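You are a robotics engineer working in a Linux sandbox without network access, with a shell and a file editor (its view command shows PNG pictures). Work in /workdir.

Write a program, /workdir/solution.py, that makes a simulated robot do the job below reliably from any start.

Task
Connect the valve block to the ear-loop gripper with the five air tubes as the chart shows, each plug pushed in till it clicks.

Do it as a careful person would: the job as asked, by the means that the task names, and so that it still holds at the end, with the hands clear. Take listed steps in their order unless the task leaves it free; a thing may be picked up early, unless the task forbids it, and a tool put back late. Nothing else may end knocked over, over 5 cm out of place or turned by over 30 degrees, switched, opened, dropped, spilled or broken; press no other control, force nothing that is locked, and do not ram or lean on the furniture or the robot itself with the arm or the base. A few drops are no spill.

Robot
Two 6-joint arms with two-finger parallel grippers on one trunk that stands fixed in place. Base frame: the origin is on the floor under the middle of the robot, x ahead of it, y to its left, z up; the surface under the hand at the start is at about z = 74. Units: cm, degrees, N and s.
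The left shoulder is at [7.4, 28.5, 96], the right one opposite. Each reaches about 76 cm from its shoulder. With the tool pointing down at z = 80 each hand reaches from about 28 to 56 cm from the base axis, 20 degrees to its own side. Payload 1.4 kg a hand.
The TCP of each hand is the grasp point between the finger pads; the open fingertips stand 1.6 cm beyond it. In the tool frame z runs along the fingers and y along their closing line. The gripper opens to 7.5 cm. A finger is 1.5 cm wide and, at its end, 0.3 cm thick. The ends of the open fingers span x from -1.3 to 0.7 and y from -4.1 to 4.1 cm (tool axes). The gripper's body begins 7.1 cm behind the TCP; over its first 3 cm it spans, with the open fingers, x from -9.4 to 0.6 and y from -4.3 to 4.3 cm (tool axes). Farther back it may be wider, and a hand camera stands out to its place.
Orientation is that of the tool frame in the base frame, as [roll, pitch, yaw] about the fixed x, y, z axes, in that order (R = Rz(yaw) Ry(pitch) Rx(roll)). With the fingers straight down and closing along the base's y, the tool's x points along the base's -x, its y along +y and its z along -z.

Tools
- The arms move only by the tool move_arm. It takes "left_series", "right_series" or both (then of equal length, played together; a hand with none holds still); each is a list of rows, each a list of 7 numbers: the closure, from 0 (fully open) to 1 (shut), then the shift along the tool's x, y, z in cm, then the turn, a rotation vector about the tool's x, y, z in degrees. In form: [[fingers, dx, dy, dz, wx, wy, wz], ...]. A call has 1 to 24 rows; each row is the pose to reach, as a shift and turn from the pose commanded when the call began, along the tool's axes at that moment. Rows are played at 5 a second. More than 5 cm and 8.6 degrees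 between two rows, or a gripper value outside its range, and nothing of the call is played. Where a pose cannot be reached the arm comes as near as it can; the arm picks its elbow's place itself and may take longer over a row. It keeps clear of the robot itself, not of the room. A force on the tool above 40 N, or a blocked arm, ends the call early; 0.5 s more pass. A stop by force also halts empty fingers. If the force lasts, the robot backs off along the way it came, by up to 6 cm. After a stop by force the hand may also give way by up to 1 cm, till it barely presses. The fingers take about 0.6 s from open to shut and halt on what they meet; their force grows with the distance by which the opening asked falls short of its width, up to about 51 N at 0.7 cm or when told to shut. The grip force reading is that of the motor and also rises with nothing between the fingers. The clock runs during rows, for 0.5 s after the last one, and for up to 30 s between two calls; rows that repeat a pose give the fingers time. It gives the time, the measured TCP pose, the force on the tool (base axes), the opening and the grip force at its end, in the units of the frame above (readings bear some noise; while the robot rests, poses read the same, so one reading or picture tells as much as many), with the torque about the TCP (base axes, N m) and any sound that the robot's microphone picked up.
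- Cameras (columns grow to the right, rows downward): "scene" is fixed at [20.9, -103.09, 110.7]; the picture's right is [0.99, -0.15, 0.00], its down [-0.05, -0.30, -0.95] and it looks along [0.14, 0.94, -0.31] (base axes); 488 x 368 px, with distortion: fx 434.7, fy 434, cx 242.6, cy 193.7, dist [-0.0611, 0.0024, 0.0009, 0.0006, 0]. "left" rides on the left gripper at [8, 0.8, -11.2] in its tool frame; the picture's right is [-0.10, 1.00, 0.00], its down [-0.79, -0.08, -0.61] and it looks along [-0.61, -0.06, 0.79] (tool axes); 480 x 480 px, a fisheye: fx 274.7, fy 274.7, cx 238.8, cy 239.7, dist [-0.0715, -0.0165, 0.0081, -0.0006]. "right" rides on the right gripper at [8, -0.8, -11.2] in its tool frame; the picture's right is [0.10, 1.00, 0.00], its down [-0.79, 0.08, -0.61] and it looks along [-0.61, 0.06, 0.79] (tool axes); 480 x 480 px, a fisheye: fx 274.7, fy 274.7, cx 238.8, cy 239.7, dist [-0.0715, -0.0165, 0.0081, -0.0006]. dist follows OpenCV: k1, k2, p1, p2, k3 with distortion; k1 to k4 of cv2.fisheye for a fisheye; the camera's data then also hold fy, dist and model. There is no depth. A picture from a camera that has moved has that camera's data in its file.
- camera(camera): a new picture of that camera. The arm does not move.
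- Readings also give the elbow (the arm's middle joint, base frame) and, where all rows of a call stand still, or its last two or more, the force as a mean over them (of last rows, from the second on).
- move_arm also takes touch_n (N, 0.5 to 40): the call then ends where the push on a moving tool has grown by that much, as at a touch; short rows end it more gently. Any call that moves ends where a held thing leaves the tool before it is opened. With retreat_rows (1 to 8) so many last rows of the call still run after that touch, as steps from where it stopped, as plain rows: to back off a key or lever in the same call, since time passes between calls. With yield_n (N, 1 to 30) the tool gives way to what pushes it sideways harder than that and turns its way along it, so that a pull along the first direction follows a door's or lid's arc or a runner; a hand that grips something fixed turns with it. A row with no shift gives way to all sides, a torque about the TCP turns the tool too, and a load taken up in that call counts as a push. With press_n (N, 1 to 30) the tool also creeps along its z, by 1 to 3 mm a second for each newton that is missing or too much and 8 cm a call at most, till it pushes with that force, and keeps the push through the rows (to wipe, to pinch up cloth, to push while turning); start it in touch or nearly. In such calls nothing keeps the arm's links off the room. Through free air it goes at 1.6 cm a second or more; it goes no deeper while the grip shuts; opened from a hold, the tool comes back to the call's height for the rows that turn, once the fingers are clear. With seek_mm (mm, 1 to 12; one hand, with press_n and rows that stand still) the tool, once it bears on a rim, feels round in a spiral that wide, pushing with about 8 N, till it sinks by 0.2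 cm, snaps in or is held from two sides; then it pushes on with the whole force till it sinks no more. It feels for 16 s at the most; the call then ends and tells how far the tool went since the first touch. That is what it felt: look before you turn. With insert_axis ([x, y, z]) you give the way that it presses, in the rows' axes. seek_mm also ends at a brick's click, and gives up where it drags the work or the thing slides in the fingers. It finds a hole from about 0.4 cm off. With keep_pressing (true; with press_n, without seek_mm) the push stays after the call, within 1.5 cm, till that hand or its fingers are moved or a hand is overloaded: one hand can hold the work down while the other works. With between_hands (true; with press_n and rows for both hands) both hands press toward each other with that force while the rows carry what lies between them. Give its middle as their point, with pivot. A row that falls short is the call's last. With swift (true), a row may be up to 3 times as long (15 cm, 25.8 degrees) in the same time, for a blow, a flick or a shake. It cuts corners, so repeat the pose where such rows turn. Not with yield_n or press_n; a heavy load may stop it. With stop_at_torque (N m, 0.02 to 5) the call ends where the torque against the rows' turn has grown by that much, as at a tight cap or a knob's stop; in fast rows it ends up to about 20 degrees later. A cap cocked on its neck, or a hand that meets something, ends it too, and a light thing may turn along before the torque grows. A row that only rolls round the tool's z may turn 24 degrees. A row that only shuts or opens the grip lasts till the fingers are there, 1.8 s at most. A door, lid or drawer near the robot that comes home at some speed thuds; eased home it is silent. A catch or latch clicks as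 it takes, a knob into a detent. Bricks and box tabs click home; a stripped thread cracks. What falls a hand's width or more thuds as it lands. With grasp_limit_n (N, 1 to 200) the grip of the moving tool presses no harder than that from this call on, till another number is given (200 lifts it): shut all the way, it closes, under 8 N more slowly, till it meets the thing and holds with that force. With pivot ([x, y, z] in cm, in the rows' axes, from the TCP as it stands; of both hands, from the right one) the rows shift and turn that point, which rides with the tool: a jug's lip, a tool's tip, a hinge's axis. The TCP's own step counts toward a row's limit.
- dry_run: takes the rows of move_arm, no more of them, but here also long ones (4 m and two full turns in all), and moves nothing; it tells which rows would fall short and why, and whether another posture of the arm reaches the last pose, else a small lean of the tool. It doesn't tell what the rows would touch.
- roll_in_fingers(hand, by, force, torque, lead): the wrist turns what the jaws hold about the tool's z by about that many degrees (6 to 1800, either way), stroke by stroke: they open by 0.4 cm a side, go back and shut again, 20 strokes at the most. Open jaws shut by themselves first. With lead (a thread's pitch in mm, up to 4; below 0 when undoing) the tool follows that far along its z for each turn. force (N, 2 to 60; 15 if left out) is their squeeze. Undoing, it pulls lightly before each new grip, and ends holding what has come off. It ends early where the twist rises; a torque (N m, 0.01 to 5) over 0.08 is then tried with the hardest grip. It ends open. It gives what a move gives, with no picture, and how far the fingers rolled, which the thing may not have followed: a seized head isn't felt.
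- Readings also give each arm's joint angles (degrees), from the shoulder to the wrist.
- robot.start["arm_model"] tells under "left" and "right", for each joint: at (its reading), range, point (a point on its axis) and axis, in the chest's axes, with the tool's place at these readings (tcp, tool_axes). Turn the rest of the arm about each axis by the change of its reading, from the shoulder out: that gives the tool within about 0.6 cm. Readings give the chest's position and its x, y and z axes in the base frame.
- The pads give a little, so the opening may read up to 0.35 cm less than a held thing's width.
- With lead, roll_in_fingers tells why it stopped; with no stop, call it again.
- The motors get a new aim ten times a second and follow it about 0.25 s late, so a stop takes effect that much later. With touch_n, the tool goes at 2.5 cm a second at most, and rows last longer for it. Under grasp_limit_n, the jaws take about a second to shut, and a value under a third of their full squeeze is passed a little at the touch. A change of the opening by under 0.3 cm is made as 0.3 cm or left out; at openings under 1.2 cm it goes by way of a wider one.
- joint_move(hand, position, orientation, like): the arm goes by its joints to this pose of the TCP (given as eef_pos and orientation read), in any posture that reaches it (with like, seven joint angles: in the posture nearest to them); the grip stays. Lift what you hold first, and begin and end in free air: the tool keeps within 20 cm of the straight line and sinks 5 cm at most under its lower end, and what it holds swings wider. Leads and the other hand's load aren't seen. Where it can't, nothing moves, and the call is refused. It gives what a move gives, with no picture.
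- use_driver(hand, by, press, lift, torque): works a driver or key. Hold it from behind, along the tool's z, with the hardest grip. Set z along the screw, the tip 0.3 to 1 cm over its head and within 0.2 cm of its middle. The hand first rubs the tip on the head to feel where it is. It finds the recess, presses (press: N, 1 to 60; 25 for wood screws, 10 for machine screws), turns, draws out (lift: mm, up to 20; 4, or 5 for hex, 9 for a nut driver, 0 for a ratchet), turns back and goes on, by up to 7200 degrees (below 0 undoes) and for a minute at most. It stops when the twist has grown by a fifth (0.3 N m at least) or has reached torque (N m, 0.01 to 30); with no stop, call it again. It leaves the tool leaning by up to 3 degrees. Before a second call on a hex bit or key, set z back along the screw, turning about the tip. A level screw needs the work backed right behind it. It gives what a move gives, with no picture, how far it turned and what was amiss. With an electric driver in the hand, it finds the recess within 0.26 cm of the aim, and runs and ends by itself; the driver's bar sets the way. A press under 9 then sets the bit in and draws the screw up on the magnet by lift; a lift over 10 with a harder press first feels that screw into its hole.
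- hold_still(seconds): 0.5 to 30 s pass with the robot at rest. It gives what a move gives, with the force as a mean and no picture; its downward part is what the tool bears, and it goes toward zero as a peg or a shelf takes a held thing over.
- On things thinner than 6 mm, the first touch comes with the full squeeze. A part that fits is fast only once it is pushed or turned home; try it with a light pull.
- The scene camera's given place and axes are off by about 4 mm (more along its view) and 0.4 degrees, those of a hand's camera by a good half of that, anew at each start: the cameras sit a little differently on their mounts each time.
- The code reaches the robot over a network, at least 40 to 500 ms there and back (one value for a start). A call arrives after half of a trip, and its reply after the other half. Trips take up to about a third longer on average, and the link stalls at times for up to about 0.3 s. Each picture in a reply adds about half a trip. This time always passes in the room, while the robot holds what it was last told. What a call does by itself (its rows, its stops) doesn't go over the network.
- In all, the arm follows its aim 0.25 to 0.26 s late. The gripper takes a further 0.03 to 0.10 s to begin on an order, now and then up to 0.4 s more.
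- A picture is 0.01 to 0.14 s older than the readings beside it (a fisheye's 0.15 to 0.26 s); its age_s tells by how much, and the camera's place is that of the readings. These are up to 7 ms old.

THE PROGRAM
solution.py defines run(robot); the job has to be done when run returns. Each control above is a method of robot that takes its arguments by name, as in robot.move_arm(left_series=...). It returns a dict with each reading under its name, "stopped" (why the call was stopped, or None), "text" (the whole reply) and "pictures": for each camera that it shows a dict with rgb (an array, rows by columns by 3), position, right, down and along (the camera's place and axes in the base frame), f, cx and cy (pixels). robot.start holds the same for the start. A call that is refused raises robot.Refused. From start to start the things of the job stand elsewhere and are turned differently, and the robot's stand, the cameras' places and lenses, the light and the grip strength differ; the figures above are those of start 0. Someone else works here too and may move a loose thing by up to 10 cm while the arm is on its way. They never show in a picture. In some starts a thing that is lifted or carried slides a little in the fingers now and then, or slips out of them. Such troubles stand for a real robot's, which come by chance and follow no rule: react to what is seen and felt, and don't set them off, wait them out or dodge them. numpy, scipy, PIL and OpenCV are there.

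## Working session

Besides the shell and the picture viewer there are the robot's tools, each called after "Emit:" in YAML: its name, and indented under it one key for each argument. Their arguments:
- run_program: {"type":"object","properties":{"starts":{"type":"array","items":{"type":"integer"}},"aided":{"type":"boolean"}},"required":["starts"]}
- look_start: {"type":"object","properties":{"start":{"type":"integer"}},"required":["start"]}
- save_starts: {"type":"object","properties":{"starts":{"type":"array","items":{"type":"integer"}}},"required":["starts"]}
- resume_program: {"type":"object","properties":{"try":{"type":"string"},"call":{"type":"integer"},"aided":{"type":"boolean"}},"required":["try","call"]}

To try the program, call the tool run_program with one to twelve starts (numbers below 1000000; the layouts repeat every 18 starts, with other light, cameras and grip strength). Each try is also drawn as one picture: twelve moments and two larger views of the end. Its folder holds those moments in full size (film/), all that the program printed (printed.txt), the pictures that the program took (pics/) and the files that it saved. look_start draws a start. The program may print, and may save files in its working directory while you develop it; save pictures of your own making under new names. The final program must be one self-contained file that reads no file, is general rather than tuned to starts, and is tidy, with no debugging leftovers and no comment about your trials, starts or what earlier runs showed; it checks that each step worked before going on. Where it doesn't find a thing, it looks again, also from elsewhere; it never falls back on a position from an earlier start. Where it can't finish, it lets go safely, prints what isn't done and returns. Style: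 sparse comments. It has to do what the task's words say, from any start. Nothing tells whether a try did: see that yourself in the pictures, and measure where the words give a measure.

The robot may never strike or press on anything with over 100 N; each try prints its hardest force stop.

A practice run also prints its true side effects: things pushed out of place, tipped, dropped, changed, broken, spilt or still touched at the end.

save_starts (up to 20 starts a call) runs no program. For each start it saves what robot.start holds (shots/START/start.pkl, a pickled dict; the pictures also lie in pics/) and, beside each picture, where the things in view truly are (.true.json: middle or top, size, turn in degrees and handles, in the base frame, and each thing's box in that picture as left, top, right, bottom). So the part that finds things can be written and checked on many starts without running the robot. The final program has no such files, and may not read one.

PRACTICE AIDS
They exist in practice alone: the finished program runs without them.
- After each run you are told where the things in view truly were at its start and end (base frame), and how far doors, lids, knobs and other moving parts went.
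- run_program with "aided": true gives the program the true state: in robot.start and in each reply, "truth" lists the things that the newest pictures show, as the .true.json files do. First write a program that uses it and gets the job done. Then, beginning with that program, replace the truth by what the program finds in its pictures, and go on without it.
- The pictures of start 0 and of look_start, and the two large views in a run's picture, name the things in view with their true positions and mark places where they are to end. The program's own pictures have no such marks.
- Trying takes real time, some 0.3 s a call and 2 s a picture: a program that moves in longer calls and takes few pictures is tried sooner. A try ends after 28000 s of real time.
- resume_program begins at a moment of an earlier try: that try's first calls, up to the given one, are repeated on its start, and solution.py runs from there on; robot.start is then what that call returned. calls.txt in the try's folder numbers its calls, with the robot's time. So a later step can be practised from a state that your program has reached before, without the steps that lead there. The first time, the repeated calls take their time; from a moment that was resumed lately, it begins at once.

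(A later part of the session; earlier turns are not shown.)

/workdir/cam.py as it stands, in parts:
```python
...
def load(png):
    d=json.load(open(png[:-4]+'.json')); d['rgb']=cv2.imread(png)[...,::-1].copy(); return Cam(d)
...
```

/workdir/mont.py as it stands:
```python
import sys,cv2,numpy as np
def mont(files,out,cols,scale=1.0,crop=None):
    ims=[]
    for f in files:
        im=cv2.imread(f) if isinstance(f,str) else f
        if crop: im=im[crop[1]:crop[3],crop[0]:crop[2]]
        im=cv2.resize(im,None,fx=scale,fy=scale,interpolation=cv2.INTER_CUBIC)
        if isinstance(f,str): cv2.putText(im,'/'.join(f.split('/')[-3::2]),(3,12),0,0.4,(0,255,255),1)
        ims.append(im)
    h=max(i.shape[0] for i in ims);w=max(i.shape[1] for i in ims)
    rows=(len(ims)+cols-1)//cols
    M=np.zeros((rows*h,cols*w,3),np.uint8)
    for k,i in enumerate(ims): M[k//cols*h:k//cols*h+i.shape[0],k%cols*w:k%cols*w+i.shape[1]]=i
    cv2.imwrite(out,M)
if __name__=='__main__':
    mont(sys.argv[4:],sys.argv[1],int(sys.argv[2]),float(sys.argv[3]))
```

View /workdir/runs/034_start300/film.png

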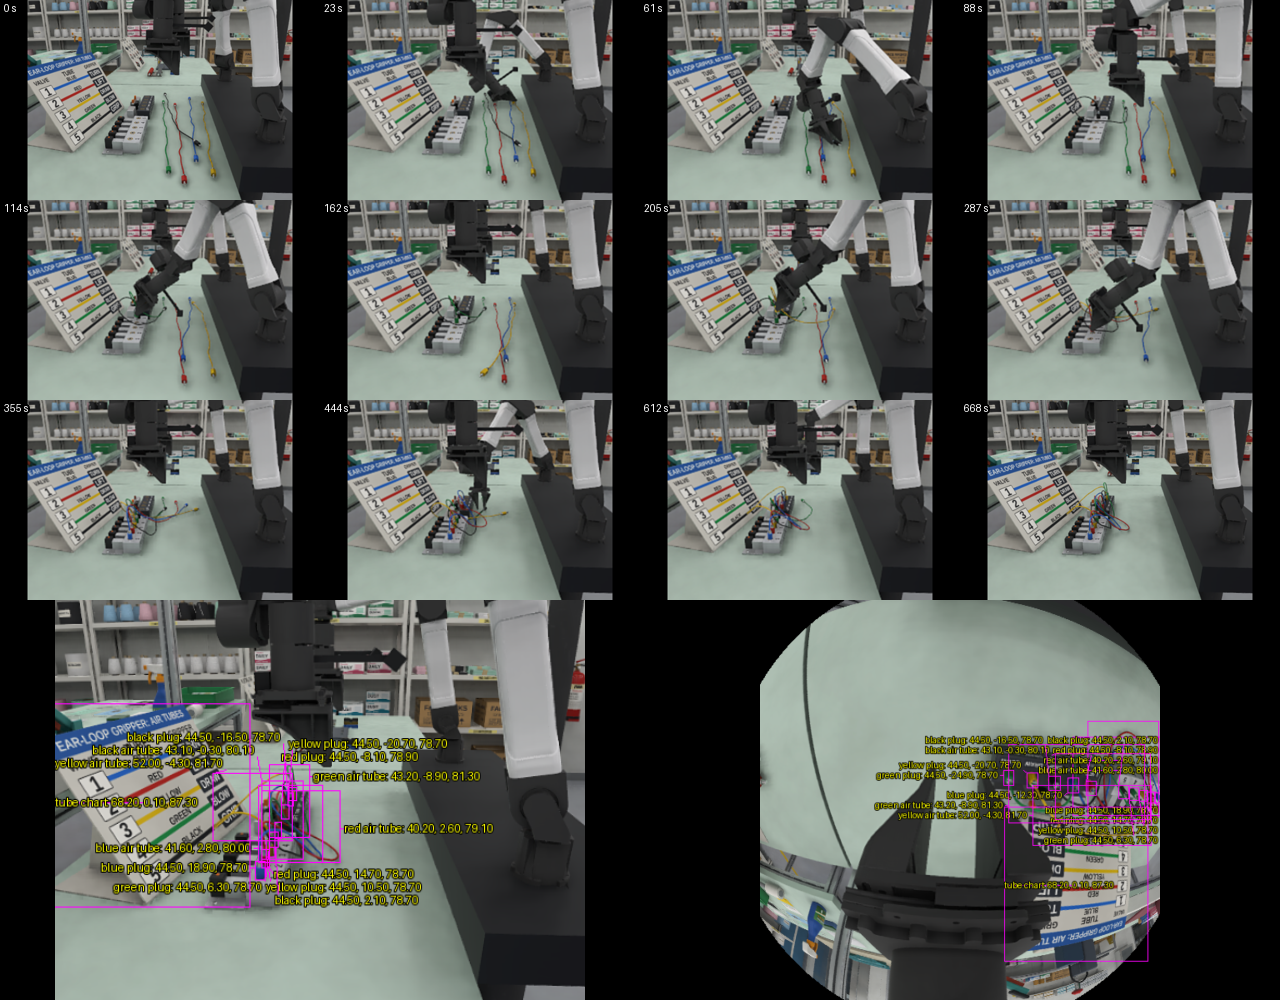

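```bash
cd /workdir && cat src/a_base.py && cat src/c_block.py
```

```text
"""Connect the valve block to the ear-loop gripper with the five air tubes.

Units are cm, degrees and N. The left hand serves the valve block, the right hand the gripper's block.
"""
import base64
import itertools
from collections import Counter
from contextlib import suppress
from dataclasses import dataclass, replace
from functools import cache, cached_property
from typing import NamedTuple

import cv2
import numpy as np
from scipy.optimize import least_squares
from scipy.spatial.transform import Rotation

PORTS = {"valve": ["1", "2", "3", "4", "5"], "gripper": ["LIFT", "TURN", "GRIP", "DRAW", "BLOW"]}
# The chart's rows: a tube's colour, and its ports on the valve block and on the gripper.
CHART = {"blue": ("1", "TURN"), "red": ("2", "LIFT"), "yellow": ("3", "DRAW"),
         "green": ("4", "BLOW"), "black": ("5", "GRIP")}
COLOURS = ["blue", "red", "yellow", "green", "black"]
CHROMA = np.array([[.14, .28, .57], [.67, .17, .16], [.52, .39, .08], [.18, .52, .30]]) - 1 / 3

UP = np.array([0., 0., 1.])
TABLE = 74.0
LYING = TABLE + 0.7
BLOCK_TOP = TABLE + 4.0
# The robot's stand overhangs the table: its lower front edge, and how far ahead the hands keep.
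STAND_EDGE, STAND_FOOT, STAND = 16.4, 79.5, 17.2
PITCH, FRONT = 4.2, 3.423
STEM_TIP, STEM, BODY, PLAY = 2.4, 1.45, 2.06, 0.22

# A plug is held with the tool tilted along it, so that the hand clears the table at the pick and at the port.
TILT = 35.0
AXIS = np.array([np.cos(np.radians(TILT)), 0, np.sin(np.radians(TILT))])
HELD = np.array([0.07, 0, 1.46])
TIGHT, NARROW, WIDE, BROAD = 2.2, 2.7, 3.7, 5.2
SWAYS = np.array([0, 5, -5, 10, -10])


class Trouble(Exception):
    """A step did not work; the job goes on from a new survey."""


class Stop(Trouble):
    """The robot ended a move early."""


def unit(v):
    return np.asarray(v, float) / np.linalg.norm(v)


def turn(vector):
    return Rotation.from_rotvec(vector, degrees=True).as_matrix()


def turn_of(R):
    return Rotation.from_matrix(R).as_rotvec(degrees=True)


def nearest_turn(axes):
    return Rotation.from_matrix(axes).as_matrix()


def level(heading):
    h = np.radians(heading)
    return np.stack([np.cos(h), np.sin(h), 0 * h], -1)


def tool_turn(heading, tilt=0.0, lean=0.0):
    """Fingers down with the camera towards the heading, tips tilted that way and leaned to its left."""
    return turn(UP * heading) @ turn([lean, 0, 0]) @ turn([0, -tilt, 0]) @ np.diag([1., -1., -1.])


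def plane(centre, along, across, half_along, half_across, step):
    a, b = (np.arange(-round(h / step), round(h / step) + 1) * step for h in (half_along, half_across))
    return centre + a[:, None, None] * np.asarray(along) + b[None, :, None] * np.asarray(across)


def box_points(low, high):
    return np.array(list(itertools.product(*zip(low, high))), float)


def disc(diameter):
    return cv2.getStructuringElement(cv2.MORPH_ELLIPSE, (diameter, diameter))


@dataclass
class Pose:
    p: np.ndarray
    R: np.ndarray

    def at(self, local):
        return np.asarray(local) @ self.R.T + self.p

    def local(self, point):
        return (np.asarray(point) - self.p) @ self.R

    def moved(self, shift):
        return Pose(self.p + shift, self.R)

    @property
    def yaw(self):
        return np.degrees(np.arctan2(self.R[1, 0], self.R[0, 0]))


class Box(NamedTuple):
    pose: Pose
    low: np.ndarray
    high: np.ndarray
    coloured: bool = False


class Grasp(NamedTuple):
    """The tool's turn away from a plug's heading, how it is tilted and leaned, and how wide the fingers open."""

    swing: float = 0
    tilt: float = TILT
    lean: float = 0
    opening: float = NARROW

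    @property
    def suits_port(self):
        return abs(self.swing) < 20 and self.tilt == TILT and not self.lean


def port_grasps():
    """Grasps with which a plug can go straight to its port, each with its price."""
    return [(abs(swing) / 40 + price, Grasp(swing, TILT, 0, opening))
            for swing in (0, 9, -9, 17, -17) for opening, price in ((WIDE, 0), (BROAD, 0.1), (NARROW, 0.15))]


def other_grasps(widest, leans, openings):
    """Grasps that only serve to move something, each with its price."""
    options = itertools.product(range(-widest, widest + 1, 15), (0, 180), (0, 18, -18, TILT), leans, openings)
    return sorted(((abs(swing) + flip / 9 + abs(tilt - 10) / 3 + 1.5 * abs(lean) + 12 * (NARROW - opening)) / 60,
                   Grasp(swing + flip, tilt, lean, opening + 2.2 * level(swing)[1] ** 2))
                  for swing, flip, tilt, lean, opening in options)


@dataclass
class Plug:
    colour: str
    p: np.ndarray
    heading: float
    score: float
    view: "View"
    earlier: tuple = ()

    def held_at(self, grasp):
        return HELD if grasp.suits_port else HELD - [0.2 + grasp.tilt / 100, 0, 0]

    def shift_in(self, view, axes):
        return view.front_shift(self.colour, self.p, *axes)


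class Stretch(Plug):
    """A straight piece of tube. It is thin, so the fingertips' lowest corner has to take it."""

    def held_at(self, grasp):
        return np.array([-0.15 - grasp.tilt / 45, 0, 1.45])

    def shift_in(self, view, axes):
        return view.tube_shift(self.colour, self.p, *axes)


def distinct(plugs, rank):
    """These sightings in their order, without the second ones of the same plug."""
    kept = []
    for plug in sorted(plugs, key=rank):
        if all(other.colour != plug.colour or np.linalg.norm(plug.p - other.p) > 4 for other in kept):
            kept.append(plug)
    return kept
class Block:
    """A row of five ports, found by its brass rings and its lettering.

    Its frame: origin in the middle port, x away from the robot, y to the left.
    """

    STEP = 0.08
    ACROSS = np.array([0., -1., 0.])
    ROWS = {"ring": np.array([-1., 0., 0.]), "top": np.array([-1., 0., 0.]), "front": -UP}

    def __init__(self, kind):
        self.kind, self.pose = kind, None
        sheet = cv2.imdecode(np.frombuffer(base64.b64decode(LETTERING[kind]), np.uint8), 0).astype(np.float32)
        x, y = np.abs(plane(np.zeros(3), self.ROWS["ring"], self.ACROSS, 1.12, 1.12, self.STEP)[..., :2]).T
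        ring = np.float32(np.exp(-((np.maximum(y, 0.5 * y + 0.866 * x) - 0.69) / 0.17) ** 2)).T
        width = sheet.shape[1] // 5 if kind == "gripper" else 27
        self.marks = []
        for k, name in enumerate(PORTS[kind]):
            port, columns = self.port(name), slice(k * width, (k + 1) * width)
            self.marks += [("ring", port, ring), ("top", port + [-1.95, 0, 0], sheet[:23, columns]),
                           ("front", port + [-FRONT, 0, -1.1], sheet[23:46, columns])]
        for k in range(3):
            self.marks.append(("front", np.array([-FRONT, PITCH * (1 - k), -2.85]), sheet[46:, 51 * k:51 * k + 51]))

    def port(self, name):
        return np.array([0, PITCH * (2 - PORTS[self.kind].index(name)), 0])

    def port_of(self, colour):
        return self.port(CHART[colour][self.kind == "gripper"])

    def order(self):
        """From the inner port outwards, so that no tube comes to lie across a port that is still empty."""
        return sorted(COLOURS, key=lambda colour: self.port_of(colour)[1], reverse=self.kind == "gripper")

    def boxes(self, margin=0.0):
        """The body and its foot, the plugs on it, what is mounted behind it and the chart."""
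        spans = [([-FRONT, -10.7, -4], [1.8, 10.7, 0]), ([-0.5, -13.2, -4], [8, 13.2, -3]),
                 ([-0.9, -9.3, 0], [0.9, 9.3, 3.5]), ([1.8, -10.7, -4], [8, 10.7, 4]), ([10.5, -14, -4], [36, 14, 22])]
        return [Box(self.pose, np.array(low) - margin, np.array(high) + margin, high[2] > 0) for low, high in spans]

    def search(self, view):
        """Look for the lettering of the top face all over the back of the table."""
        best, step, middle = (3.5, None), 2 * self.STEP, np.array([50, view.camera.p[1], BLOCK_TOP])
        for yaw in range(-24, 25, 3):
            R = turn(UP * yaw)
            grid = plane(middle, R @ self.ROWS["top"], R @ self.ACROSS, 16, 30, step)
            images = {"ring": view.sample(view.brass, grid), "top": view.sample(view.grey, grid)}
            votes = 0
            for face, centre, pattern in self.marks:
                if face in images:
                    small = cv2.GaussianBlur(pattern, (0, 0), 1.0)[::2, ::2]
                    match = cv2.dilate(cv2.matchTemplate(images[face], small, cv2.TM_CCOEFF_NORMED), np.ones((3, 5)))
                    shift = (np.array(small.shape[::-1]) - 1) / 2 + centre[1::-1] / step
                    votes += cv2.warpAffine(np.maximum(match, 0) ** 2, np.c_[np.eye(2), shift], grid.shape[1::-1])
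            if votes.max() > best[0]:
                best = votes.max(), Pose(grid[np.unravel_index(votes.argmax(), votes.shape)], R)
        return best[1] and self.locate(view, best[1], 8)

    def locate(self, view, guess, needed=5):
        """The block's pose in this picture, refined from a guess; None where too little of it shows."""
        x = np.zeros(6)

        def pose(x):
            return Pose(guess.p + x[:3], turn(x[3:]) @ guess.R)

        def errors(x):
            return np.r_[(view.project(pose(x).at(points)) - pixels).ravel(), x[:3] / 6, x[3:] / 12]

        for reach, tolerance in ((1.2, 3), (0.64, 1), (0.32, 0.5), (0.24, 0.4)):
            points, pixels = self._match(view, pose(x), reach)
            if len(points) < needed:
                return None
            x = least_squares(errors, x, loss="cauchy", f_scale=tolerance).x
        good = np.hypot(*errors(x)[:-6].reshape(-1, 2).T) < 0.8
        self.quality = (good.sum(), len(good))  #D
        return pose(x) if good.sum() >= needed and np.ptp(points[good, 1]) > 8 else None

    def is_empty(self, view, colour):
        """Whether the port for this tube is seen to be empty: its whole brass ring shows."""
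        pose = self.locate(view, self.pose) or self.pose
        grid = pose.at(plane(self.port_of(colour), self.ROWS["ring"], self.ACROSS, 1.5, 1.5, self.STEP))
        return cv2.matchTemplate(view.sample(view.brass, grid), self.marks[0][2], cv2.TM_CCOEFF_NORMED).max() > 0.72

    def rise(self, view, pose, colour):
        """How far the plug in this port stands above its seat, by the edge between its body and its bright nut."""
        port, step = pose.at(self.port_of(colour)), 0.04
        towards = unit((view.camera.p - port) * [1, 1, 0])
        grid = plane(port + 0.7 * towards + UP * (BODY + 0.5), UP, np.cross(UP, towards), 0.9, 0.36, step)
        white = np.median(view.sample(view.rgb.min(2), grid), 1)
        edge = np.convolve(white, np.repeat([1, -1], 5), "valid").argmax() + 4
        body = view.sample(view.tints[COLOURS.index(colour)], grid[:edge - 1]).mean(1)
        DBG.body = np.sort(body)[:3].mean()  #D
        return grid[edge:edge + 2, 0, 2].mean() - port[2] - BODY if np.sort(body)[:3].mean() > 0.4 else np.nan

    def _match(self, view, pose, reach):
        points, pixels = [], []
        for face, centre, pattern in self.marks:
            pixel = view.project(pose.at(centre))
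            if np.hypot(*(pixel - view.c)) > 255 or pixel.min() < 8 or pixel.max() > 2 * view.c.min() - 8:
                continue
            halves = (np.array(pattern.shape) - 1) / 2 * self.STEP + reach
            grid = pose.at(plane(centre, self.ROWS[face], self.ACROSS, *halves, self.STEP))
            match = cv2.matchTemplate(view.sample(view.brass if face == "ring" else view.grey, grid), pattern,
                                      cv2.TM_CCOEFF_NORMED)
            j, i = np.unravel_index(match.argmax(), match.shape)
            if match[j, i] > (0.4 if face == "ring" else 0.55) and 0 < min(i, j) and max(i, j) < len(match) - 1:
                row, column = (k + (a - c) / (2 * (a - 2 * b + c) - 1e-9) - (len(match) - 1) / 2
                               for k, (a, b, c) in ((j, match[j - 1:j + 2, i]), (i, match[j, i - 1:i + 2])))
                shift = self.STEP * (row * self.ROWS[face] + column * self.ACROSS)
                points.append(centre)
                pixels.append(view.project(pose.at(centre + shift)))
        return np.array(points), np.array(pixels)
```

```bash
cd /workdir && cat src/d_arm.py && cat src/dbg.py && cat build.py && cat res.py res2.py
```

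```text
class Link:
    """The robot's controls, with a count of the plugs heard to click in less those heard to pop out."""

    def __init__(self, robot):
        self.robot, self.start, self.clicks = robot, robot.start, 0

    def call(self, control, **arguments):
        try:
            reply = getattr(self.robot, control)(**arguments)
        except self.robot.Refused as refusal:
            raise Trouble(f"{control} was refused: {refusal}")
        heard = "".join(line for line in reply["text"].splitlines() if line.startswith("heard"))
        self.clicks += heard.count("snap") - heard.count("pop")
        if heard and control == "camera": print("   !! camera", heard)  #D
        return reply


class Arm:
    """Kinematics, calibration and the commanded pose of one arm.

    Joint vectors are as the motors read them; poses are true ones, that is with the calibrated joint offsets.
    """

    JOINTS = [0, 1, 3, 4, 5, 6]
    STIFFNESS = np.array([67, 67, 67, 8.3, 8.3, 8.3])
    FRICTION = np.array([0.17, 0.72, 0.55, 0.27, 0.35, 0.25])
    FINGERTIPS = np.array([[0.69, -3.96, 1.6], [0.69, 3.96, 1.6]])
    FINGERS = [[(242, 199), (233, 201), (219, 232), (146, 316), (140, 345), (242, 345)],
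               [(235, 199), (244, 201), (258, 228), (316, 276), (342, 330), (235, 345)]]

    def __init__(self, link, side, block):
        self.link, self.side, self.block = link, side, block
        self.sign = 1 if side == "left" else -1
        start, model = link.start, link.start["arm_model"][side]
        chest = Pose(np.array(start["chest position"]), np.array(start["chest axes"]).T)
        self.zero, self.limits = (np.array(model[key])[self.JOINTS] for key in ("at", "range"))
        self.points = chest.at(np.array(model["point"])[self.JOINTS])
        self.axes = np.array([unit(chest.R @ model["axis"][j]) for j in self.JOINTS])
        self.home = Pose(chest.at(model["tcp"]), nearest_turn(chest.R @ np.array(model["tool_axes"]).T))
        self.offset, self.shift = np.zeros(6), np.zeros(3)
        self.sag = np.zeros(6)
        self.closure = 0.0
        self.touch = -0.5
        self.note(start)
        self.aim = self.q
        picture, tool = start["pictures"][side], self.tool()
        axes = nearest_turn(np.c_[picture["right"], picture["down"], picture["along"]])
        self.mount = Pose(tool.local(picture["position"]), tool.R.T @ axes)
        self.finger_shift = np.zeros(2)
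        self.sightings = []
        self.misfits = [0.0]

    def chain(self, q):
        """The tool's pose at these angles, and a point and the axis of each joint."""
        link, points, axes = Pose(np.zeros(3), np.eye(3)), [], []
        for point, R, axis in zip(self.points, turn(self.axes * (q - self.zero)[:, None]), self.axes):
            points.append(link.at(point))
            axes.append(link.R @ axis)
            link = Pose(link.at(point - R @ point), link.R @ R)
        return Pose(link.at(self.home.p), link.R @ self.home.R), np.array(points), np.array(axes)

    def angles(self, pose, q):
        for _ in range(40):
            tool, points, axes = self.chain(q)
            error = np.r_[pose.p - tool.p, np.radians(turn_of(pose.R @ tool.R.T)) * 15]
            if np.linalg.norm(error) < 0.002:
                return q
            J = np.r_[np.cross(axes, tool.p - points).T, 15 * axes.T]
            step = np.degrees(np.linalg.solve(J.T @ J + 0.3 * np.eye(6), J.T @ error))
            q = q + step * min(1, 25 / np.abs(step).max())
        return None

    def tool(self, q=None):
        return self.chain((self.q if q is None else q) + self.offset)[0].moved(self.shift)

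    def leeway(self, q):
        return np.minimum(q - self.limits[:, 0], self.limits[:, 1] - q).min()

    def reach(self, pose, margin=1.0):
        """Joint angles for this pose, or None where they come closer than the margin to a limit."""
        bearing = np.degrees(np.arctan2(*(pose.p - self.points[0])[1::-1]))
        q = self.angles(pose.moved(-self.shift), np.array([-bearing, 25, 85, 50, 90, 0]))
        return q - self.offset if q is not None and self.leeway(q - self.offset) >= margin else None

    def need(self, pose):
        q = self.reach(pose)
        if q is None:
            raise Trouble(f"the {self.side} arm does not reach {pose.p.round(1)}")
        return q

    def note(self, reply):
        read = np.array(reply[f"{self.side}_joint angles"])[self.JOINTS]
        pose = Pose(np.array(reply[f"{self.side}_eef_pos"]),
                    Rotation.from_euler("xyz", reply[f"{self.side}_orientation"], degrees=True).as_matrix())
        q = self.angles(pose, read)
        self.q = read if q is None else q
        self.width = reply[f"{self.side}_grip_width"]

    def open_to(self, width):
        self.closure = float(np.clip(1 - width / 7.5, 0, 1))

    def trail(self, way):
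        """How far the joints stay behind their aims when they move this way."""
        return self.sag + self.FRICTION * np.sign(way) * (np.abs(way) > 0.05)

    def lead(self, path):
        return [q + self.trail(q - last) for last, q in zip([self.q] + path, path)]

    def learn_sag(self, way):
        """After a move through free air; a wide gap means that the command is not where it was thought to be."""
        gap = self.aim - self.q - self.trail(way)
        self.aim = self.aim - (gap - np.clip(gap, -0.9, 0.9))
        self.sag = np.clip(self.sag + 0.2 * np.clip(gap, -0.6, 0.6) * (np.abs(way) > 2), -1, 1)

    def run_up(self, pose, back):
        """A last stretch of the way to this pose along which no joint stands still, as a change of angles."""
        q = self.need(pose)
        tool, points, axes = self.chain(q + self.offset)
        J = np.r_[np.cross(axes, tool.at(HELD) - points).T * np.pi / 180, axes.T]
        ways = [np.linalg.solve(J, np.r_[-back, spin]) for spin in itertools.product((0, -2, 2, -4, 4), repeat=3)]
        ways = [way for way in ways if self.leeway(q - way) > 0] or ways[:1]
        enough = np.array([1, 1.6, 2, 2.5, 2.5, 1.5])
        return max(ways, key=lambda way: np.minimum(np.abs(way) / enough, 1).sum() - 0.02 * np.abs(way).sum())

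    def glide(self, pose, way, trail):
        """Aims for a steady approach. Short steps stick and slip; this ends the same way each time."""
        q = self.need(pose)
        return [q - way] * 2 + [q - way * left + trail for left in np.linspace(5 / 6, 0, 6)]

    def pressing(self, force):
        """What to add to the aims so that the soft joints press a held plug straight down with this force."""
        tool, points, axes = self.chain(self.q + self.offset)
        torques = np.cross(axes, tool.at(HELD) - points) @ (-UP * force) / 100
        return np.degrees(torques / self.STIFFNESS)

    def strongest_push(self):
        """Beyond this force the aim would lie in the robot's stand, or so far off that the arm counts as blocked."""
        here = self.chain(self.q)[0]
        for force in range(12, 28):
            aim = self.chain(self.q + self.pressing(force + 1))[0]
            if aim.at(self.mount.p)[0] < STAND + 2.1 or np.linalg.norm(turn_of(aim.R @ here.R.T)) > 39.5:
                return force
        return 28

    def steps(self, aims, pace):
        """The aims, with as many between them as the row limits ask for."""
        out, last = [], self.aim
        for aim in aims:
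            for count in itertools.count(1):
                between = [last + (aim - last) * k / count for k in range(count + 1)]
                poses = [self.chain(q)[0] for q in between]
                if all(np.linalg.norm(b.p - a.p) < 4.5 * pace and np.linalg.norm(turn_of(a.R.T @ b.R)) < 8.2 * pace
                       for a, b in zip(poses, poses[1:])):
                    break
            out += between[1:]
            last = aim
        return out

    def rows(self, aims):
        start = self.chain(self.aim)[0]
        poses = [self.chain(aim)[0] for aim in aims]
        return [np.r_[self.closure, start.local(pose.p), turn_of(start.R.T @ pose.R)].tolist() for pose in poses]

    def view(self, picture, q=None):
        tool = self.tool(q)
        spread = self.width * np.array([9.5, -0.8])
        hand = [np.array(finger) + way * spread for finger, way in zip(self.FINGERS, (-1, 1))]
        hand.append(np.array([(85., 316.), (400, 316), (400, 480), (85, 480)]))
        hand = [(outline - [239.5, 0]) * [self.sign, 1] + [239.5, 0] + self.finger_shift for outline in hand]
        return View(picture, Pose(tool.at(self.mount.p), tool.R @ self.mount.R), tool, hand)

    def look(self):
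        reply = self.link.call("camera", camera=self.side)
        DBG.picture(self, reply)  #D
        return self.view(reply["pictures"][self.side])

    def calibrate_mount(self, views):
        """Place the camera by where the open fingertips show; the brightest of several pictures sets them off."""
        light = np.max([view.rgb.max(2) for view in views], 0)
        light = cv2.resize(light, None, fx=4, fy=4, interpolation=cv2.INTER_CUBIC)
        view = views[-1]
        expected = view.project(view.tool.at(self.FINGERTIPS))
        tips = []
        for x, y in np.int32(4 * expected):
            window = light[y - 44:y + 56, x - 40:x + 40]
            _, labels = cv2.connectedComponents(np.uint8(window < np.percentile(window, [8, 80]).mean()))
            finger = labels == np.bincount(labels[-1], labels[-1] > 0).argmax()
            top = finger.any(1).argmax()
            tips.append([(x - 39.5 + np.nonzero(finger[top:top + 14])[1].mean()) / 4 - 0.5, (y - 44 + top) / 4 - 0.5])
        across = [np.eye(3) - np.outer(ray, ray) for ray in view.rays(tips) @ view.tool.R]
        place = np.linalg.solve(sum(across), sum(A @ tip for A, tip in zip(across, self.FINGERTIPS)))
        print(self.side, "mount", place - self.mount.p)  #D
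        if np.linalg.norm(place - self.mount.p) < 1.0:
            self.mount.p = place
            self.finger_shift = np.mean(tips - expected, 0)

    def sight(self, view, block_pose):
        """Remember where the camera stood as seen from the block."""
        self.sightings.append((self.q, Pose(block_pose.local(view.camera.p), block_pose.R.T @ view.camera.R)))

    def calibrate_joints(self):
        """Fit the joint offsets and the level block's place to all sightings."""
        def block_pose(x):
            return Pose(np.array([x[6], x[7], BLOCK_TOP]), turn(UP * x[8]))

        def errors(x):
            out, block = [x[:6] / [0.5, 0.6, 0.6, 3, 3, 3]], block_pose(x)
            for q, camera in self.sightings:
                tool = self.chain(q + x[:6])[0]
                out += [(tool.at(self.mount.p) - block.at(camera.p)) / 0.2,
                        turn_of(tool.R @ self.mount.R @ (block.R @ camera.R).T) / 0.6]
            return np.concatenate(out)

        fit = least_squares(errors, np.r_[self.offset, self.block.pose.p[:2], self.block.pose.yaw], loss="soft_l1")
        self.offset, self.block.pose = fit.x[:6], block_pose(fit.x)
        print(self.side, "offsets", self.offset, "block", fit.x[6:], "res", np.abs(fit.fun[6:6 + 6 * len(self.sightings)]).reshape(-1, 6).max(0))  #D

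    def calibrate_place(self, view):
        """The block does not tell how far ahead the hand truly is; the edge of the robot's stand does."""
        edges = []
        for y in np.clip(view.camera.p[1], -28, 28) + np.array([-7, 7]):
            grid = plane(np.array([STAND_EDGE, y, STAND_FOOT]), [1, 0, 0], [0, 1, 0], 4, 2, 0.05)
            grey = np.median(view.sample(view.grey, grid), 1)
            k = np.convolve(grey, np.repeat([1, -1], 12), "valid").argmax() + 12
            if view.sample(view.open_part, grid)[k - 12].all() and grey[k + 6] > 1.6 * grey[k - 7]:
                edges.append(grid[k, 0, 0])
        print(self.side, "edges", edges)  #D
        if edges:
            self.shift = np.array([np.clip(STAND_EDGE - min(edges), -2.5, 2.5), 0, 0])
            self.block.pose = self.block.pose.moved(self.shift)


class Port:
    """A port as the arm's camera sees it. Offsets count from its mouth, in the block's axes."""

    def __init__(self, arm, colour):
        self.arm, self.colour, self.place = arm, colour, arm.block.port_of(colour)
        self.frame, self.view = arm.block.pose, None

    def measure(self, point):
        """Take a picture; returns the offset of this point of the tool."""
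        view = self.view = self.arm.look()
        block = self.arm.block
        self.frame = block.locate(view, self.frame) or block.locate(view, block.pose) or self.frame
        DBG.port(self, view, point)  #D
        return self.offset(point)

    def offset(self, point):
        return self.frame.local(self.view.tool.at(point)) - self.place

    def point(self, offset):
        """The point of the tool that was at this offset when last measured."""
        return self.view.tool.local(self.frame.at(self.place + offset))

    def pose(self, point, offset, tilt=TILT):
        """The tool's pose, in front of the block, that brings this point of it to this offset."""
        R = self.frame.R @ tool_turn(180, tilt - 90)
        return Pose(self.frame.at(self.place + offset) - R @ point, R)


@cache
def hand_points(width):
    """Points on the outside of the hand and its camera, in the tool frame."""
    z = np.arange(1.6, -20, -1.0)
    knots = [-20, -11, -10, -7.1, -5.5, -2.5, 1.6]
    back = np.interp(z, knots, [-8.5, -8.5, -9.4, -9.4, -7, -4.4, -1.0])
    half = np.interp(z, knots, [4, 4, 4.6, 4.4, width / 2 + 2.4, width / 2 + 1.7, width / 2 + 0.3])
    points = [(b + (0.7 - b) * u, h * v, depth) for depth, b, h in zip(z, back, half)
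              for u in np.linspace(0, 1, 6) for v in (-1, -0.5, 0, 0.5, 1) if u in (0, 1) or abs(v) == 1]
    return np.array(points + list(itertools.product(np.arange(1.5, 11, 1.5), (-2.6, 0, 2.6), (-14.5, -12, -9.8))))
import pickle, time, builtins
np.set_printoptions(precision=2, suppress=True, linewidth=200)
class Debug:
    rounds=60; watch=None; front=0; pick_tilt=0; tilts=[]; all=[]
    def __init__(s): s.calls=0; s.things=[]; s.t=0; s.log=[]; s.lines=[]; s.job=None; s.t0=time.time(); s.pic=None
    def begin(s,job): s.job=job
    def say(s,*a):
        s.lines.append(f"[{s.calls}] "+" ".join(str(x) for x in a))
        if str(a[0]).startswith(("Trying","Stopped","SUM")): builtins.print(f"[{s.calls}]",*a)
    def picture(s,arm,reply):
        s.calls+=1; s.things=reply.get('truth') or s.things
        s.log.append(('pic',s.calls,arm.side,arm.q.copy(),arm.offset.copy(),arm.width,(arm.mount.p.copy(),arm.mount.R),arm.finger_shift,reply.get('truth')))
    def move(s,reply):
        s.calls+=1; s.t=reply['t']; s.last=reply
        extra=[l for l in reply['text'].splitlines() if 'out of reach' in l or not l.startswith(('left','right','chest','t:','stops so far'))]
        if extra or reply['stopped']: s.say('   !!',reply['stopped'],extra)
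        s.log.append(('move',s.calls,reply['text']))
    def lag(s,arm,q):
        s.log.append(('lag',s.calls,arm.side,q,arm.q.copy(),arm.aim.copy()))
        e=arm.tool().p-arm.tool(q).p
        if np.linalg.norm(e)>0.8: s.say('   miss',arm.side,e,arm.aim-arm.q)
    def truth(s,colour,p):
        T=[t for t in s.things if t['name']==colour+' plug']
        if not T: return ''
        t=min(T,key=lambda t:np.linalg.norm(np.array(t['centre'])-p)); return f"true {t['centre']} {t['yaw']} {t['tilt']}"
    def survey(s,loose): s.say('survey',' '.join(f"{p.colour[:3]}({p.p[0]:.0f} {p.p[1]:.0f} {p.heading:.0f})" for p in sorted(loose,key=lambda p:(p.colour,-p.p[1]))))
    def plug(s,arm,plug,near):
        s.say('   see',[(p.p[:2].round(2).tolist(),int(p.heading),round(float(p.score),2),(np.array([AXIS,[0,1,0]])@(p.view.tool.local(p.p)-HELD)).round(2).tolist()) for p in near],s.truth(plug.colour,plug.p))
    def port(s,port,view,point):
        tip=port.frame.local(view.tool.at(point))-port.place
        sh=view.front_shift(port.colour,view.tool.at(HELD),view.tool.R@AXIS,view.tool.R[:,1])
        s.say('   tip',tip,'held',sh,round(float(s.front),2),'w',port.arm.width,'m',int(port.arm.block.quality[0]),s.truth(port.colour,view.tool.p))
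    def task(s,job,arm,plug,colour):
        s.pick_tilt=s.tilts.pop(0) if s.tilts else 0
        s.say(f'== {colour} {arm.side} at',plug and plug.p[:2],plug and plug.heading,s.pick_tilt or '',f't={s.t} real={time.time()-s.t0:.0f}'); s.state(job); s.flush()
    def state(s,job):
        d={'seated':set(job.seated),'arms':[{k:v for k,v in a.__dict__.items() if k in('offset','shift','touch','sag','closure','aim','finger_shift','misfits','zero','limits','points','axes')}|{'home':(a.home.p,a.home.R),'mount':(a.mount.p,a.mount.R),'block':a.block.pose and (a.block.pose.p,a.block.pose.R)} for a in job.arms]}
        s.log.append(('state',s.calls,pickle.dumps(d)))
    def flush(s):
        open('log.txt','w').write('\n'.join(s.lines)+'\n'); pickle.dump(s.log,open('log.pkl','wb'))
    def end(s,job):
        s.say(f'SUM seated {len(job.seated)} t={s.t} real={time.time()-s.t0:.0f}'); s.flush()
DBG=Debug(); print=DBG.say
import sys,pickle,base64,textwrap,numpy as np,cv2
M=pickle.load(open('/workdir/blk2.pkl','rb')); L='# The blocks\' lettering (top labels, front labels, title) as small grey PNG pictures.\nLETTERING = {\n'
for k in ('valve','gripper'):
    P,T=M[k][:2]
    def norm(t): lo,hi=np.percentile(t,[1,99]); return np.round(np.clip((t-lo)/(hi-lo),0,1)*7).astype(np.uint8)*36
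    rows=[np.hstack([norm(t) for t in ts]) for ts in (T[1:15:3],T[2:15:3],T[15:])]
    w=max(r.shape[1] for r in rows); S=np.vstack([np.pad(r,((0,0),(0,w-r.shape[1])),mode='edge') for r in rows])
    import io; from PIL import Image
    im=Image.fromarray(S//36,'P'); im.putpalette([v*36 for v in range(8) for _ in range(3)]); f=io.BytesIO(); im.save(f,'PNG',optimize=True,bits=4)
    b=base64.b64encode(f.getvalue()).decode()
    L+=f'    "{k}":\n'+'\n'.join(f'        "{l}"' for l in textwrap.wrap(b,108))+',\n'
L+='}\n'
parts=[open(f'/workdir/src/{n}.py').read() for n in ('a_base','b_view','c_block','d_arm','e_job')]
final='final' in sys.argv
src='\n\n'.join(parts[:1]+([] if final else [open('/workdir/src/dbg.py').read()])+parts[1:]+[L])
if final: src=''.join(l for l in src.splitlines(True) if not l.rstrip().endswith('#D'))
for a in sys.argv[1:]:
    if a.endswith('.py'): src+='\n\n'+open(a).read()
open('/workdir/solution.py','w').write(src); print(len(src),len(L))
# usage: res.py RUN CALL [extra.py]  -> solution.py that restores the job's state of that call
import sys,pickle,base64,subprocess
run,call=sys.argv[1],int(sys.argv[2])
L=pickle.load(open(f'/workdir/runs/{run}/log.pkl','rb'))
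S=[e for e in L if e[0]=='state' and e[1]<=call][-1]; print('state of call',S[1])
qs={}
for e in L:
    if e[0]=='move' and e[1]<=call: txt=e[2]
code=f'''
def restore(robot):
    d=pickle.loads(base64.b64decode({base64.b64encode(S[2])!r}))
    job=Job.__new__(Job); job.link=Link(robot); job.arms=[]
    for side,kind,s in zip(("left","right"),("valve","gripper"),d["arms"]):
        a=Arm.__new__(Arm); a.link,a.side,a.block,a.sign=job.link,side,Block(kind),1 if side=="left" else -1
        for k,v in s.items():
            if k not in ("home","mount","block"): setattr(a,k,v)
        a.home,a.mount,a.block.pose=Pose(*s["home"]),Pose(*s["mount"]),Pose(*s["block"]); a.sightings=[]; a.miss=0; a.misfits=s.get("misfits",[0.0])
        r={{}}
        for l in {txt!r}.splitlines():
            if l.startswith(side+"_") and ": " in l:
                k,v=l.split(": ",1)
                try: r[k]=eval(v)
                except Exception: pass
        a.note(r); job.arms.append(a)
    arms=job.arms
    job.reset(); job.arms=arms; job.seated=d["seated"]; DBG.calls={call}
    job.prepare=lambda:None
    return job
def run(robot):
    job=restore(robot); DBG.begin(job)
    try: body(job)
    except Trouble as t: print("Stopped:",t)
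    finally: DBG.end(job)
def body(job): job.work()
'''
open('/workdir/_res.py','w').write(code)
subprocess.run(['python3','/workdir/build.py','_res.py']+sys.argv[3:],cwd='/workdir')
# usage: res2.py DEBUGRUN missing1,missing2 [extra.py] : calibration from DEBUGRUN, pose from robot.start; missing like black:right
import sys,pickle,base64,subprocess
run=sys.argv[1]; missing=[tuple(m.split(':')) for m in sys.argv[2].split(',')]
L=pickle.load(open(f'/workdir/runs/{run}/log.pkl','rb'))
S=[e for e in L if e[0]=='state'][-1]
code=f'''
def restore(robot):
    d=pickle.loads(base64.b64decode({base64.b64encode(S[2])!r}))
    job=Job.__new__(Job); job.link=Link(robot); job.arms=[]
    for side,kind,s in zip(("left","right"),("valve","gripper"),d["arms"]):
        a=Arm.__new__(Arm); a.link,a.side,a.block,a.sign=job.link,side,Block(kind),1 if side=="left" else -1
        for k,v in s.items():
            if k not in ("home","mount","block"): setattr(a,k,v)
        a.home,a.mount,a.block.pose=Pose(*s["home"]),Pose(*s["mount"]),Pose(*s["block"]); a.sightings=[]
        a.note(robot.start); a.aim=a.q+a.sag; a.open_to(NARROW); job.arms.append(a)
    arms=job.arms
    job.reset(); job.arms=arms; job.seated={{(c,s) for c in COLOURS for s in ("left","right")}}-set({missing!r})
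    job.prepare=lambda:None
    return job
def run(robot):
    job=restore(robot); DBG.begin(job)
    try: body(job)
    except Trouble as t: print("Stopped:",t)
    finally: DBG.end(job)
def body(job): job.work()
'''
open('/workdir/_res.py','w').write(code)
subprocess.run(['python3','/workdir/build.py','_res.py']+sys.argv[3:],cwd='/workdir')
```

```bash
cd /workdir && ls runs | sed 's/_start.*//' | uniq -c | tr '\n' ' '; echo; grep -h "rises" runs/030_start21[2-5]/log.txt | head -40; cat pf.py; tail -5 runs/034_start300/calls.txt; ls runs/034_start300/pics | tail -12; cat runs/034_start300/printed.txt
```

```text
      1 002       1 003      12 004       1 005       1 006       3 007       2 008       3 009       1 010       1 011       1 012       1 013       6 014       4 015       1 016       1 017       4 018       4 019       3 020       3 021      12 022      12 023       1 024       1 025       1 026      12 027       1 028      12 029      12 030       1 031       1 032       4 033      12 034 
[39]    rises {'black': -0.04} ['[49.5, 2.1, 78.7] 29.0 0']
[70]    rises {'green': 0.0} ['[49.5, 6.3, 78.7] 0.0 0']
[97]    rises {'yellow': 0.0} ['[49.5, 10.5, 78.7] 29.0 1']
[123]    rises {'red': 0.0} ['[49.5, 14.7, 78.7] 1.0 2']
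[150]    rises {'blue': 0.04} ['[49.5, 18.9, 78.7] 29.0 2']
[207]    rises {'red': 0.04} ['[49.5, -8.1, 78.7] 152.0 1']
[250]    rises {'blue': 0.0} ['[49.5, -12.3, 78.7] 150.0 1']
[288]    rises {'black': 0.12} ['[49.6, -16.5, 78.7] 179.0 2']
[314]    rises {'yellow': -0.04} ['[49.5, -20.7, 78.7] 162.0 0']
[351]    rises {'green': 0.2} ['[49.6, -24.9, 78.7] -1.0 2']
[354]    rises {'yellow': -0.04, 'red': 0.0, 'black': -0.08, 'green': nan, 'blue': 0.0} ['[49.5, 10.5, 78.7] 29.0 0', '[49.5, 14.7, 78.7] 0.0 0', '[49.5, 2.1, 78.7] 29.0 0', '[49.5, 6.3, 78.7] -1.0 0', '[49.5, 18.9, 78.7] 29.0 0']
[356]    rises {'yellow': -0.04, 'red': 0.0, 'black': -0.08, 'green': nan, 'blue': -0.04} ['[49.5, 10.5, 78.7] 29.0 0', '[49.5, 14.7, 78.7] 0.0 0', '[49.5, 2.1, 78.7] 29.0 0', '[49.5, 6.3, 78.7] -1.0 0', '[49.5, 18.9, 78.7] 29.0 0']
[358]    rises {'yellow': -0.04, 'red': 0.0, 'black': -0.08, 'green': 0.0, 'blue': -0.04} ['[49.5, 10.5, 78.7] 29.0 0', '[49.5, 14.7, 78.7] 0.0 0', '[49.5, 2.1, 78.7] 29.0 0', '[49.5, 6.3, 78.7] -1.0 0', '[49.5, 18.9, 78.7] 29.0 0']
[361]    rises {'yellow': 0.0, 'red': 0.0, 'black': 0.04, 'blue': -0.12, 'green': 0.08} ['[49.5, -20.7, 78.7] 162.0 0', '[49.5, -8.1, 78.7] 152.0 1', '[49.5, -16.5, 78.7] 179.0 1', '[49.5, -12.3, 78.7] 150.0 0', '[49.6, -24.9, 78.7] -1.0 2']
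[55]    rises {'black': 0.0} ['[54.5, -7.9, 78.7] 30.0 0']
[98]    rises {'green': 0.0} ['[54.5, -3.7, 78.7] 29.0 0']
[125]    rises {'yellow': 0.0} ['[54.5, 0.5, 78.7] 27.0 1']
[152]    rises {'red': -0.04} ['[54.5, 4.7, 78.7] 47.0 0']
[179]    rises {'blue': 0.04} ['[54.5, 8.9, 78.7] 29.0 1']
[206]    rises {'red': -0.04} ['[54.5, -18.1, 78.7] 120.0 0']
[232]    rises {'blue': 0.0} ['[54.5, -22.3, 78.7] 121.0 1']
[258]    rises {'black': 0.04} ['[54.5, -26.5, 78.7] -1.0 1']
[286]    rises {'yellow': 0.0} ['[54.5, -30.7, 78.7] 121.0 1']
[335]    rises {'green': 0.04} ['[54.5, -34.9, 78.7] 30.0 1']
[338]    rises {'blue': -0.04, 'yellow': -0.04, 'red': -0.04, 'black': nan, 'green': -0.04} ['[54.5, 8.9, 78.7] 29.0 0', '[54.5, 0.5, 78.7] 26.0 0', '[54.5, 4.7, 78.7] 47.0 0', '[54.5, -7.9, 78.7] 29.0 0', '[54.5, -3.7, 78.7] 29.0 0']
[340]    rises {'blue': -0.04, 'yellow': -0.04, 'red': -0.04, 'black': 0.0, 'green': -0.04} ['[54.5, 8.9, 78.7] 29.0 0', '[54.5, 0.5, 78.7] 26.0 0', '[54.5, 4.7, 78.7] 47.0 0', '[54.5, -7.9, 78.7] 29.0 0', '[54.5, -3.7, 78.7] 29.0 0']
[343]    rises {'blue': nan, 'yellow': 0.0, 'red': nan, 'black': 0.0, 'green': 0.0} ['[54.5, -22.3, 78.7] 121.0 0', '[54.5, -30.7, 78.7] 121.0 1', '[54.5, -18.1, 78.7] 120.0 0', '[54.5, -26.5, 78.7] -1.0 0', '[54.5, -34.9, 78.7] 30.0 1']
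[345]    rises {'blue': 0.08, 'yellow': 0.0, 'red': 0.04, 'black': 0.0, 'green': 0.0} ['[54.5, -22.3, 78.7] 121.0 0', '[54.5, -30.7, 78.7] 121.0 1', '[54.5, -18.1, 78.7] 120.0 0', '[54.5, -26.5, 78.7] -1.0 0', '[54.5, -34.9, 78.7] 30.0 1']
[76]    rises {'black': -0.04} ['[44.5, -12.9, 78.7] 25.0 0']
[102]    rises {'green': 0.0} ['[44.5, -8.7, 78.7] 29.0 1']
[147]    rises {'yellow': 0.0} ['[44.5, -4.5, 78.7] 31.0 1']
[173]    rises {'red': 0.0} ['[44.5, -0.3, 78.7] 30.0 0']
[199]    rises {'blue': -0.04} ['[44.5, 3.9, 78.7] -2.0 1']
[227]    rises {'red': 0.08} ['[44.5, -23.1, 78.8] 149.0 0']
[266]    rises {'blue': 0.16} ['[44.6, -27.3, 78.7] -153.0 2']
[300]    rises {'black': 0.0} ['[44.5, -31.5, 78.7] -120.0 1']
[328]    rises {'yellow': -0.04} ['[44.5, -35.7, 78.7] -150.0 0']
[371]    rises {'green': 0.04} ['[44.5, -39.9, 78.7] -149.0 1']
[374]    rises {'blue': 0.0, 'green': 0.0, 'red': 0.0, 'yellow': -0.04, 'black': 0.0} ['[44.5, 3.9, 78.7] -3.0 0', '[44.5, -8.7, 78.7] 29.0 0', '[44.5, -0.3, 78.7] 29.0 0', '[44.5, -4.5, 78.7] 31.0 0', '[44.5, -12.9, 78.7] 25.0 0']
[377]    rises {'black': 0.0, 'blue': 0.04, 'green': 0.0, 'red': 0.08, 'yellow': -0.04} ['[44.5, -31.5, 78.7] -119.0 0', '[44.5, -27.3, 78.7] -153.0 1', '[44.5, -39.9, 78.7] -149.0 1', '[44.5, -23.1, 78.8] 148.0 0', '[44.5, -35.7, 78.7] -150.0 0']
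# usage: pf.py cols scale [crop=..] run:num,num (file numbers, no log needed)
import sys,glob,cv2,os
from mont import mont
cols,scale=int(sys.argv[1]),float(sys.argv[2]); crop=None; ims=[]
for a in sys.argv[3:]:
    if a.startswith('crop='): crop=[int(v) for v in a[5:].split(',')]; continue
    run,calls=a.split(':'); F={int(os.path.basename(f).split('_')[0]):f for f in glob.glob(f'/workdir/runs/{run}/pics/*.png')}
    for c in calls.split(','):
        k=min(F,key=lambda k:abs(k-int(c))); im=cv2.imread(F[k])
        if crop: im=im[crop[1]:crop[3],crop[0]:crop[2]]
        im=cv2.resize(im,None,fx=scale,fy=scale,interpolation=cv2.INTER_CUBIC); cv2.putText(im,f'{run[-3:]}:{k}',(3,12),0,0.45,(0,255,255),1); ims.append(im)
mont(ims,'/workdir/v/a.png',cols)
461 664.2 s move_arm
462 666.0 s move_arm
463 667.3 s move_arm
464 667.5 s camera
465 667.8 s camera
501_right.json
501_right.png
504_left.json
504_left.png
506_left.json
506_left.png
509_right.json
509_right.png
513_left.json
513_left.png
514_right.json
514_right.png
Trying again: the grip on the yellow plug reads 2.21 cm
```

```bash
cd /workdir && python3 - <<'E'
import pickle,glob,numpy as np,collections
for r in sorted(glob.glob('runs/0[23]*_start*/log.pkl')):
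    try: L=pickle.load(open(r,'rb'))
    except Exception as e: continue
    last={}
    hist=collections.defaultdict(list)
    for e in L:
        if e[0]=='pic' and e[-1]:
            for t in e[-1]:
                if t['name'].endswith('plug') and 78.5<t['centre'][2]<79.2 and abs(t['tilt'])<200:
                    hist[(t['name'],round(t['centre'][1]/2.1))].append((e[1],t['centre'][2]))
    out=[]
    for k,h in hist.items():
        if h[-1][1]>=78.78 and len(h)>8:
            seq=[h[0]]+[b for a,b in zip(h,h[1:]) if b[1]!=a[1]]
            out.append((k,seq[-8:]))
    if out: print(r.split('/')[1],out)
E
```

```text
022_start110 [(('red plug', -6), [(190, 78.8)]), (('yellow plug', -12), [(300, 78.8)])]
022_start112 [(('yellow plug', -15), [(537, 78.8)])]
022_start114 [(('blue plug', 9), [(142, 79.1), (154, 78.7), (904, 78.8)])]
022_start115 [(('green plug', -17), [(795, 78.8)])]
022_start116 [(('green plug', 8), [(279, 78.8), (299, 78.9)])]
023_start111 [(('yellow plug', 3), [(84, 78.7), (404, 78.8)])]
023_start112 [(('red plug', -9), [(190, 78.8)])]
023_start114 [(('blue plug', -6), [(250, 78.8)])]
023_start117 [(('red plug', -9), [(290, 78.9)])]
023_start122 [(('red plug', -4), [(162, 78.8)])]
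025_start114 [(('blue plug', -6), [(258, 78.8)])]
026_start114 [(('blue plug', -6), [(258, 78.8)])]
027_start126 [(('yellow plug', -17), [(648, 78.8)])]
027_start128 [(('red plug', -6), [(164, 78.8)]), (('yellow plug', -12), [(236, 78.8)])]
027_start138 [(('yellow plug', -10), [(523, 78.9)])]
027_start139 [(('black plug', 1), [(37, 78.7), (349, 78.8)])]
027_start142 [(('blue plug', -13), [(284, 78.8)])]
028_start139 [(('red plug', -4), [(196, 78.9)])]
030_start203 [(('black plug', -8), [(322, 78.8)])]
030_start214 [(('red plug', -11), [(224, 78.8)])]
030_start215 [(('blue plug', -6), [(231, 78.8)])]
030_start217 [(('yellow plug', 0), [(89, 78.8)])]
030_start257 [(('black plug', -8), [(311, 78.8)])]
031_start203 [(('black plug', -8), [(38, 78.8)])]
032_start203 [(('yellow plug', -10), [(2, 78.8)])]
033_start10 [(('red plug', 7), [(338, 78.9)]), (('blue plug', -10), [(601, 78.8)]), (('blue plug', -11), [(646, 78.9)])]
033_start3 [(('red plug', 7), [(560, 79.0)])]
```

```bash
cd /workdir && for s in 300 304 307; do ls runs/034_start$s/pics/*right.png | tail -4 | xargs -n1 basename | tr '\n' ' '; echo; done; grep -n "rises" runs/027_start138/log.txt | tail -8 | cut -c1-330; grep -n "rises" runs/028_start139/log.txt | tail -9| cut -c1-330
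```

```text
498_right.png 501_right.png 509_right.png 514_right.png 
404_right.png 407_right.png 413_right.png 418_right.png 
484_right.png 487_right.png 494_right.png 499_right.png 
273:[379]    rises {'blue': 0.0} ['[44.5, -12.3, 78.7] -179.0 0']
345:[485]    rises {'black': -0.04} ['[44.5, -16.5, 78.7] 151.0 1']
376:[526]    rises {'yellow': 0.12} ['[44.5, -20.7, 78.9] 59.0 0']
396:[550]    rises {'green': 0.0} ['[44.5, -24.9, 78.7] 0.0 0']
397:[553]    rises {'blue': -0.04, 'green': -0.04, 'red': 0.0, 'yellow': nan, 'black': 0.0} ['[44.5, 18.9, 78.7] 27.0 0', '[44.5, 6.3, 78.7] 29.0 0', '[44.5, 14.7, 78.7] 179.0 0', '[44.5, 10.5, 78.7] 29.0 0', '[44.5, 2.1, 78.7] 41.0 0']
398:[555]    rises {'blue': -0.04, 'green': -0.04, 'red': 0.0, 'yellow': nan, 'black': 0.0} ['[44.5, 18.9, 78.7] 27.0 0', '[44.5, 6.3, 78.7] 29.0 0', '[44.5, 14.7, 78.7] 179.0 0', '[44.5, 10.5, 78.7] 29.0 0', '[44.5, 2.1, 78.7] 41.0 0']
399:[557]    rises {'blue': -0.04, 'green': -0.04, 'red': 0.0, 'yellow': -0.04, 'black': 0.0} ['[44.5, 18.9, 78.7] 27.0 0', '[44.5, 6.3, 78.7] 29.0 0', '[44.5, 14.7, 78.7] 179.0 0', '[44.5, 10.5, 78.7] 29.0 0', '[44.5, 2.1, 78.7] 41.0 0']
400:[560]    rises {'black': -0.04, 'blue': -0.04, 'yellow': 0.08, 'green': 0.0, 'red': -0.04} ['[44.5, -16.5, 78.7] 151.0 0', '[44.5, -12.3, 78.7] -179.0 0', '[44.5, -20.7, 78.9] 59.0 0', '[44.5, -24.9, 78.7] 0.0 0', '[44.5, -8.1, 78.7] 60.0 0']
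20:[199]    rises {'red': nan} ['[49.5, -8.1, 78.9] -179.0 1']
21:[201]    rises {'red': nan} ['[49.5, -8.1, 78.9] -179.0 1']
22:[203]    rises {'red': 0.16} ['[49.5, -8.1, 78.9] -179.0 1']
93:[327]    rises {'blue': 0.0} ['[49.5, -12.3, 78.7] 63.0 1']
117:[357]    rises {'black': 0.0} ['[49.5, -16.5, 78.7] 143.0 0']
137:[383]    rises {'yellow': -0.04} ['[49.5, -20.7, 78.7] 118.0 0']
180:[439]    rises {'green': 0.12} ['[49.5, -24.9, 78.7] 118.0 1']
181:[442]    rises {'red': 0.04, 'blue': 0.0, 'green': 0.0, 'yellow': 0.08, 'black': 0.04} ['[49.5, 14.7, 78.7] 25.0 0', '[49.5, 18.9, 78.7] 29.0 0', '[49.5, 6.3, 78.7] 29.0 0', '[49.5, 10.5, 78.7] 30.0 0', '[49.5, 2.1, 78.7] 28.0 0']
182:[445]    rises {'green': 0.04, 'yellow': 0.0, 'black': 0.0, 'red': 0.16, 'blue': 0.04} ['[49.5, -24.9, 78.7] 118.0 1', '[49.5, -20.7, 78.7] 118.0 0', '[49.5, -16.5, 78.7] 143.0 0', '[49.5, -8.1, 78.9] -179.0 1', '[49.5, -12.3, 78.7] 63.0 0']
```

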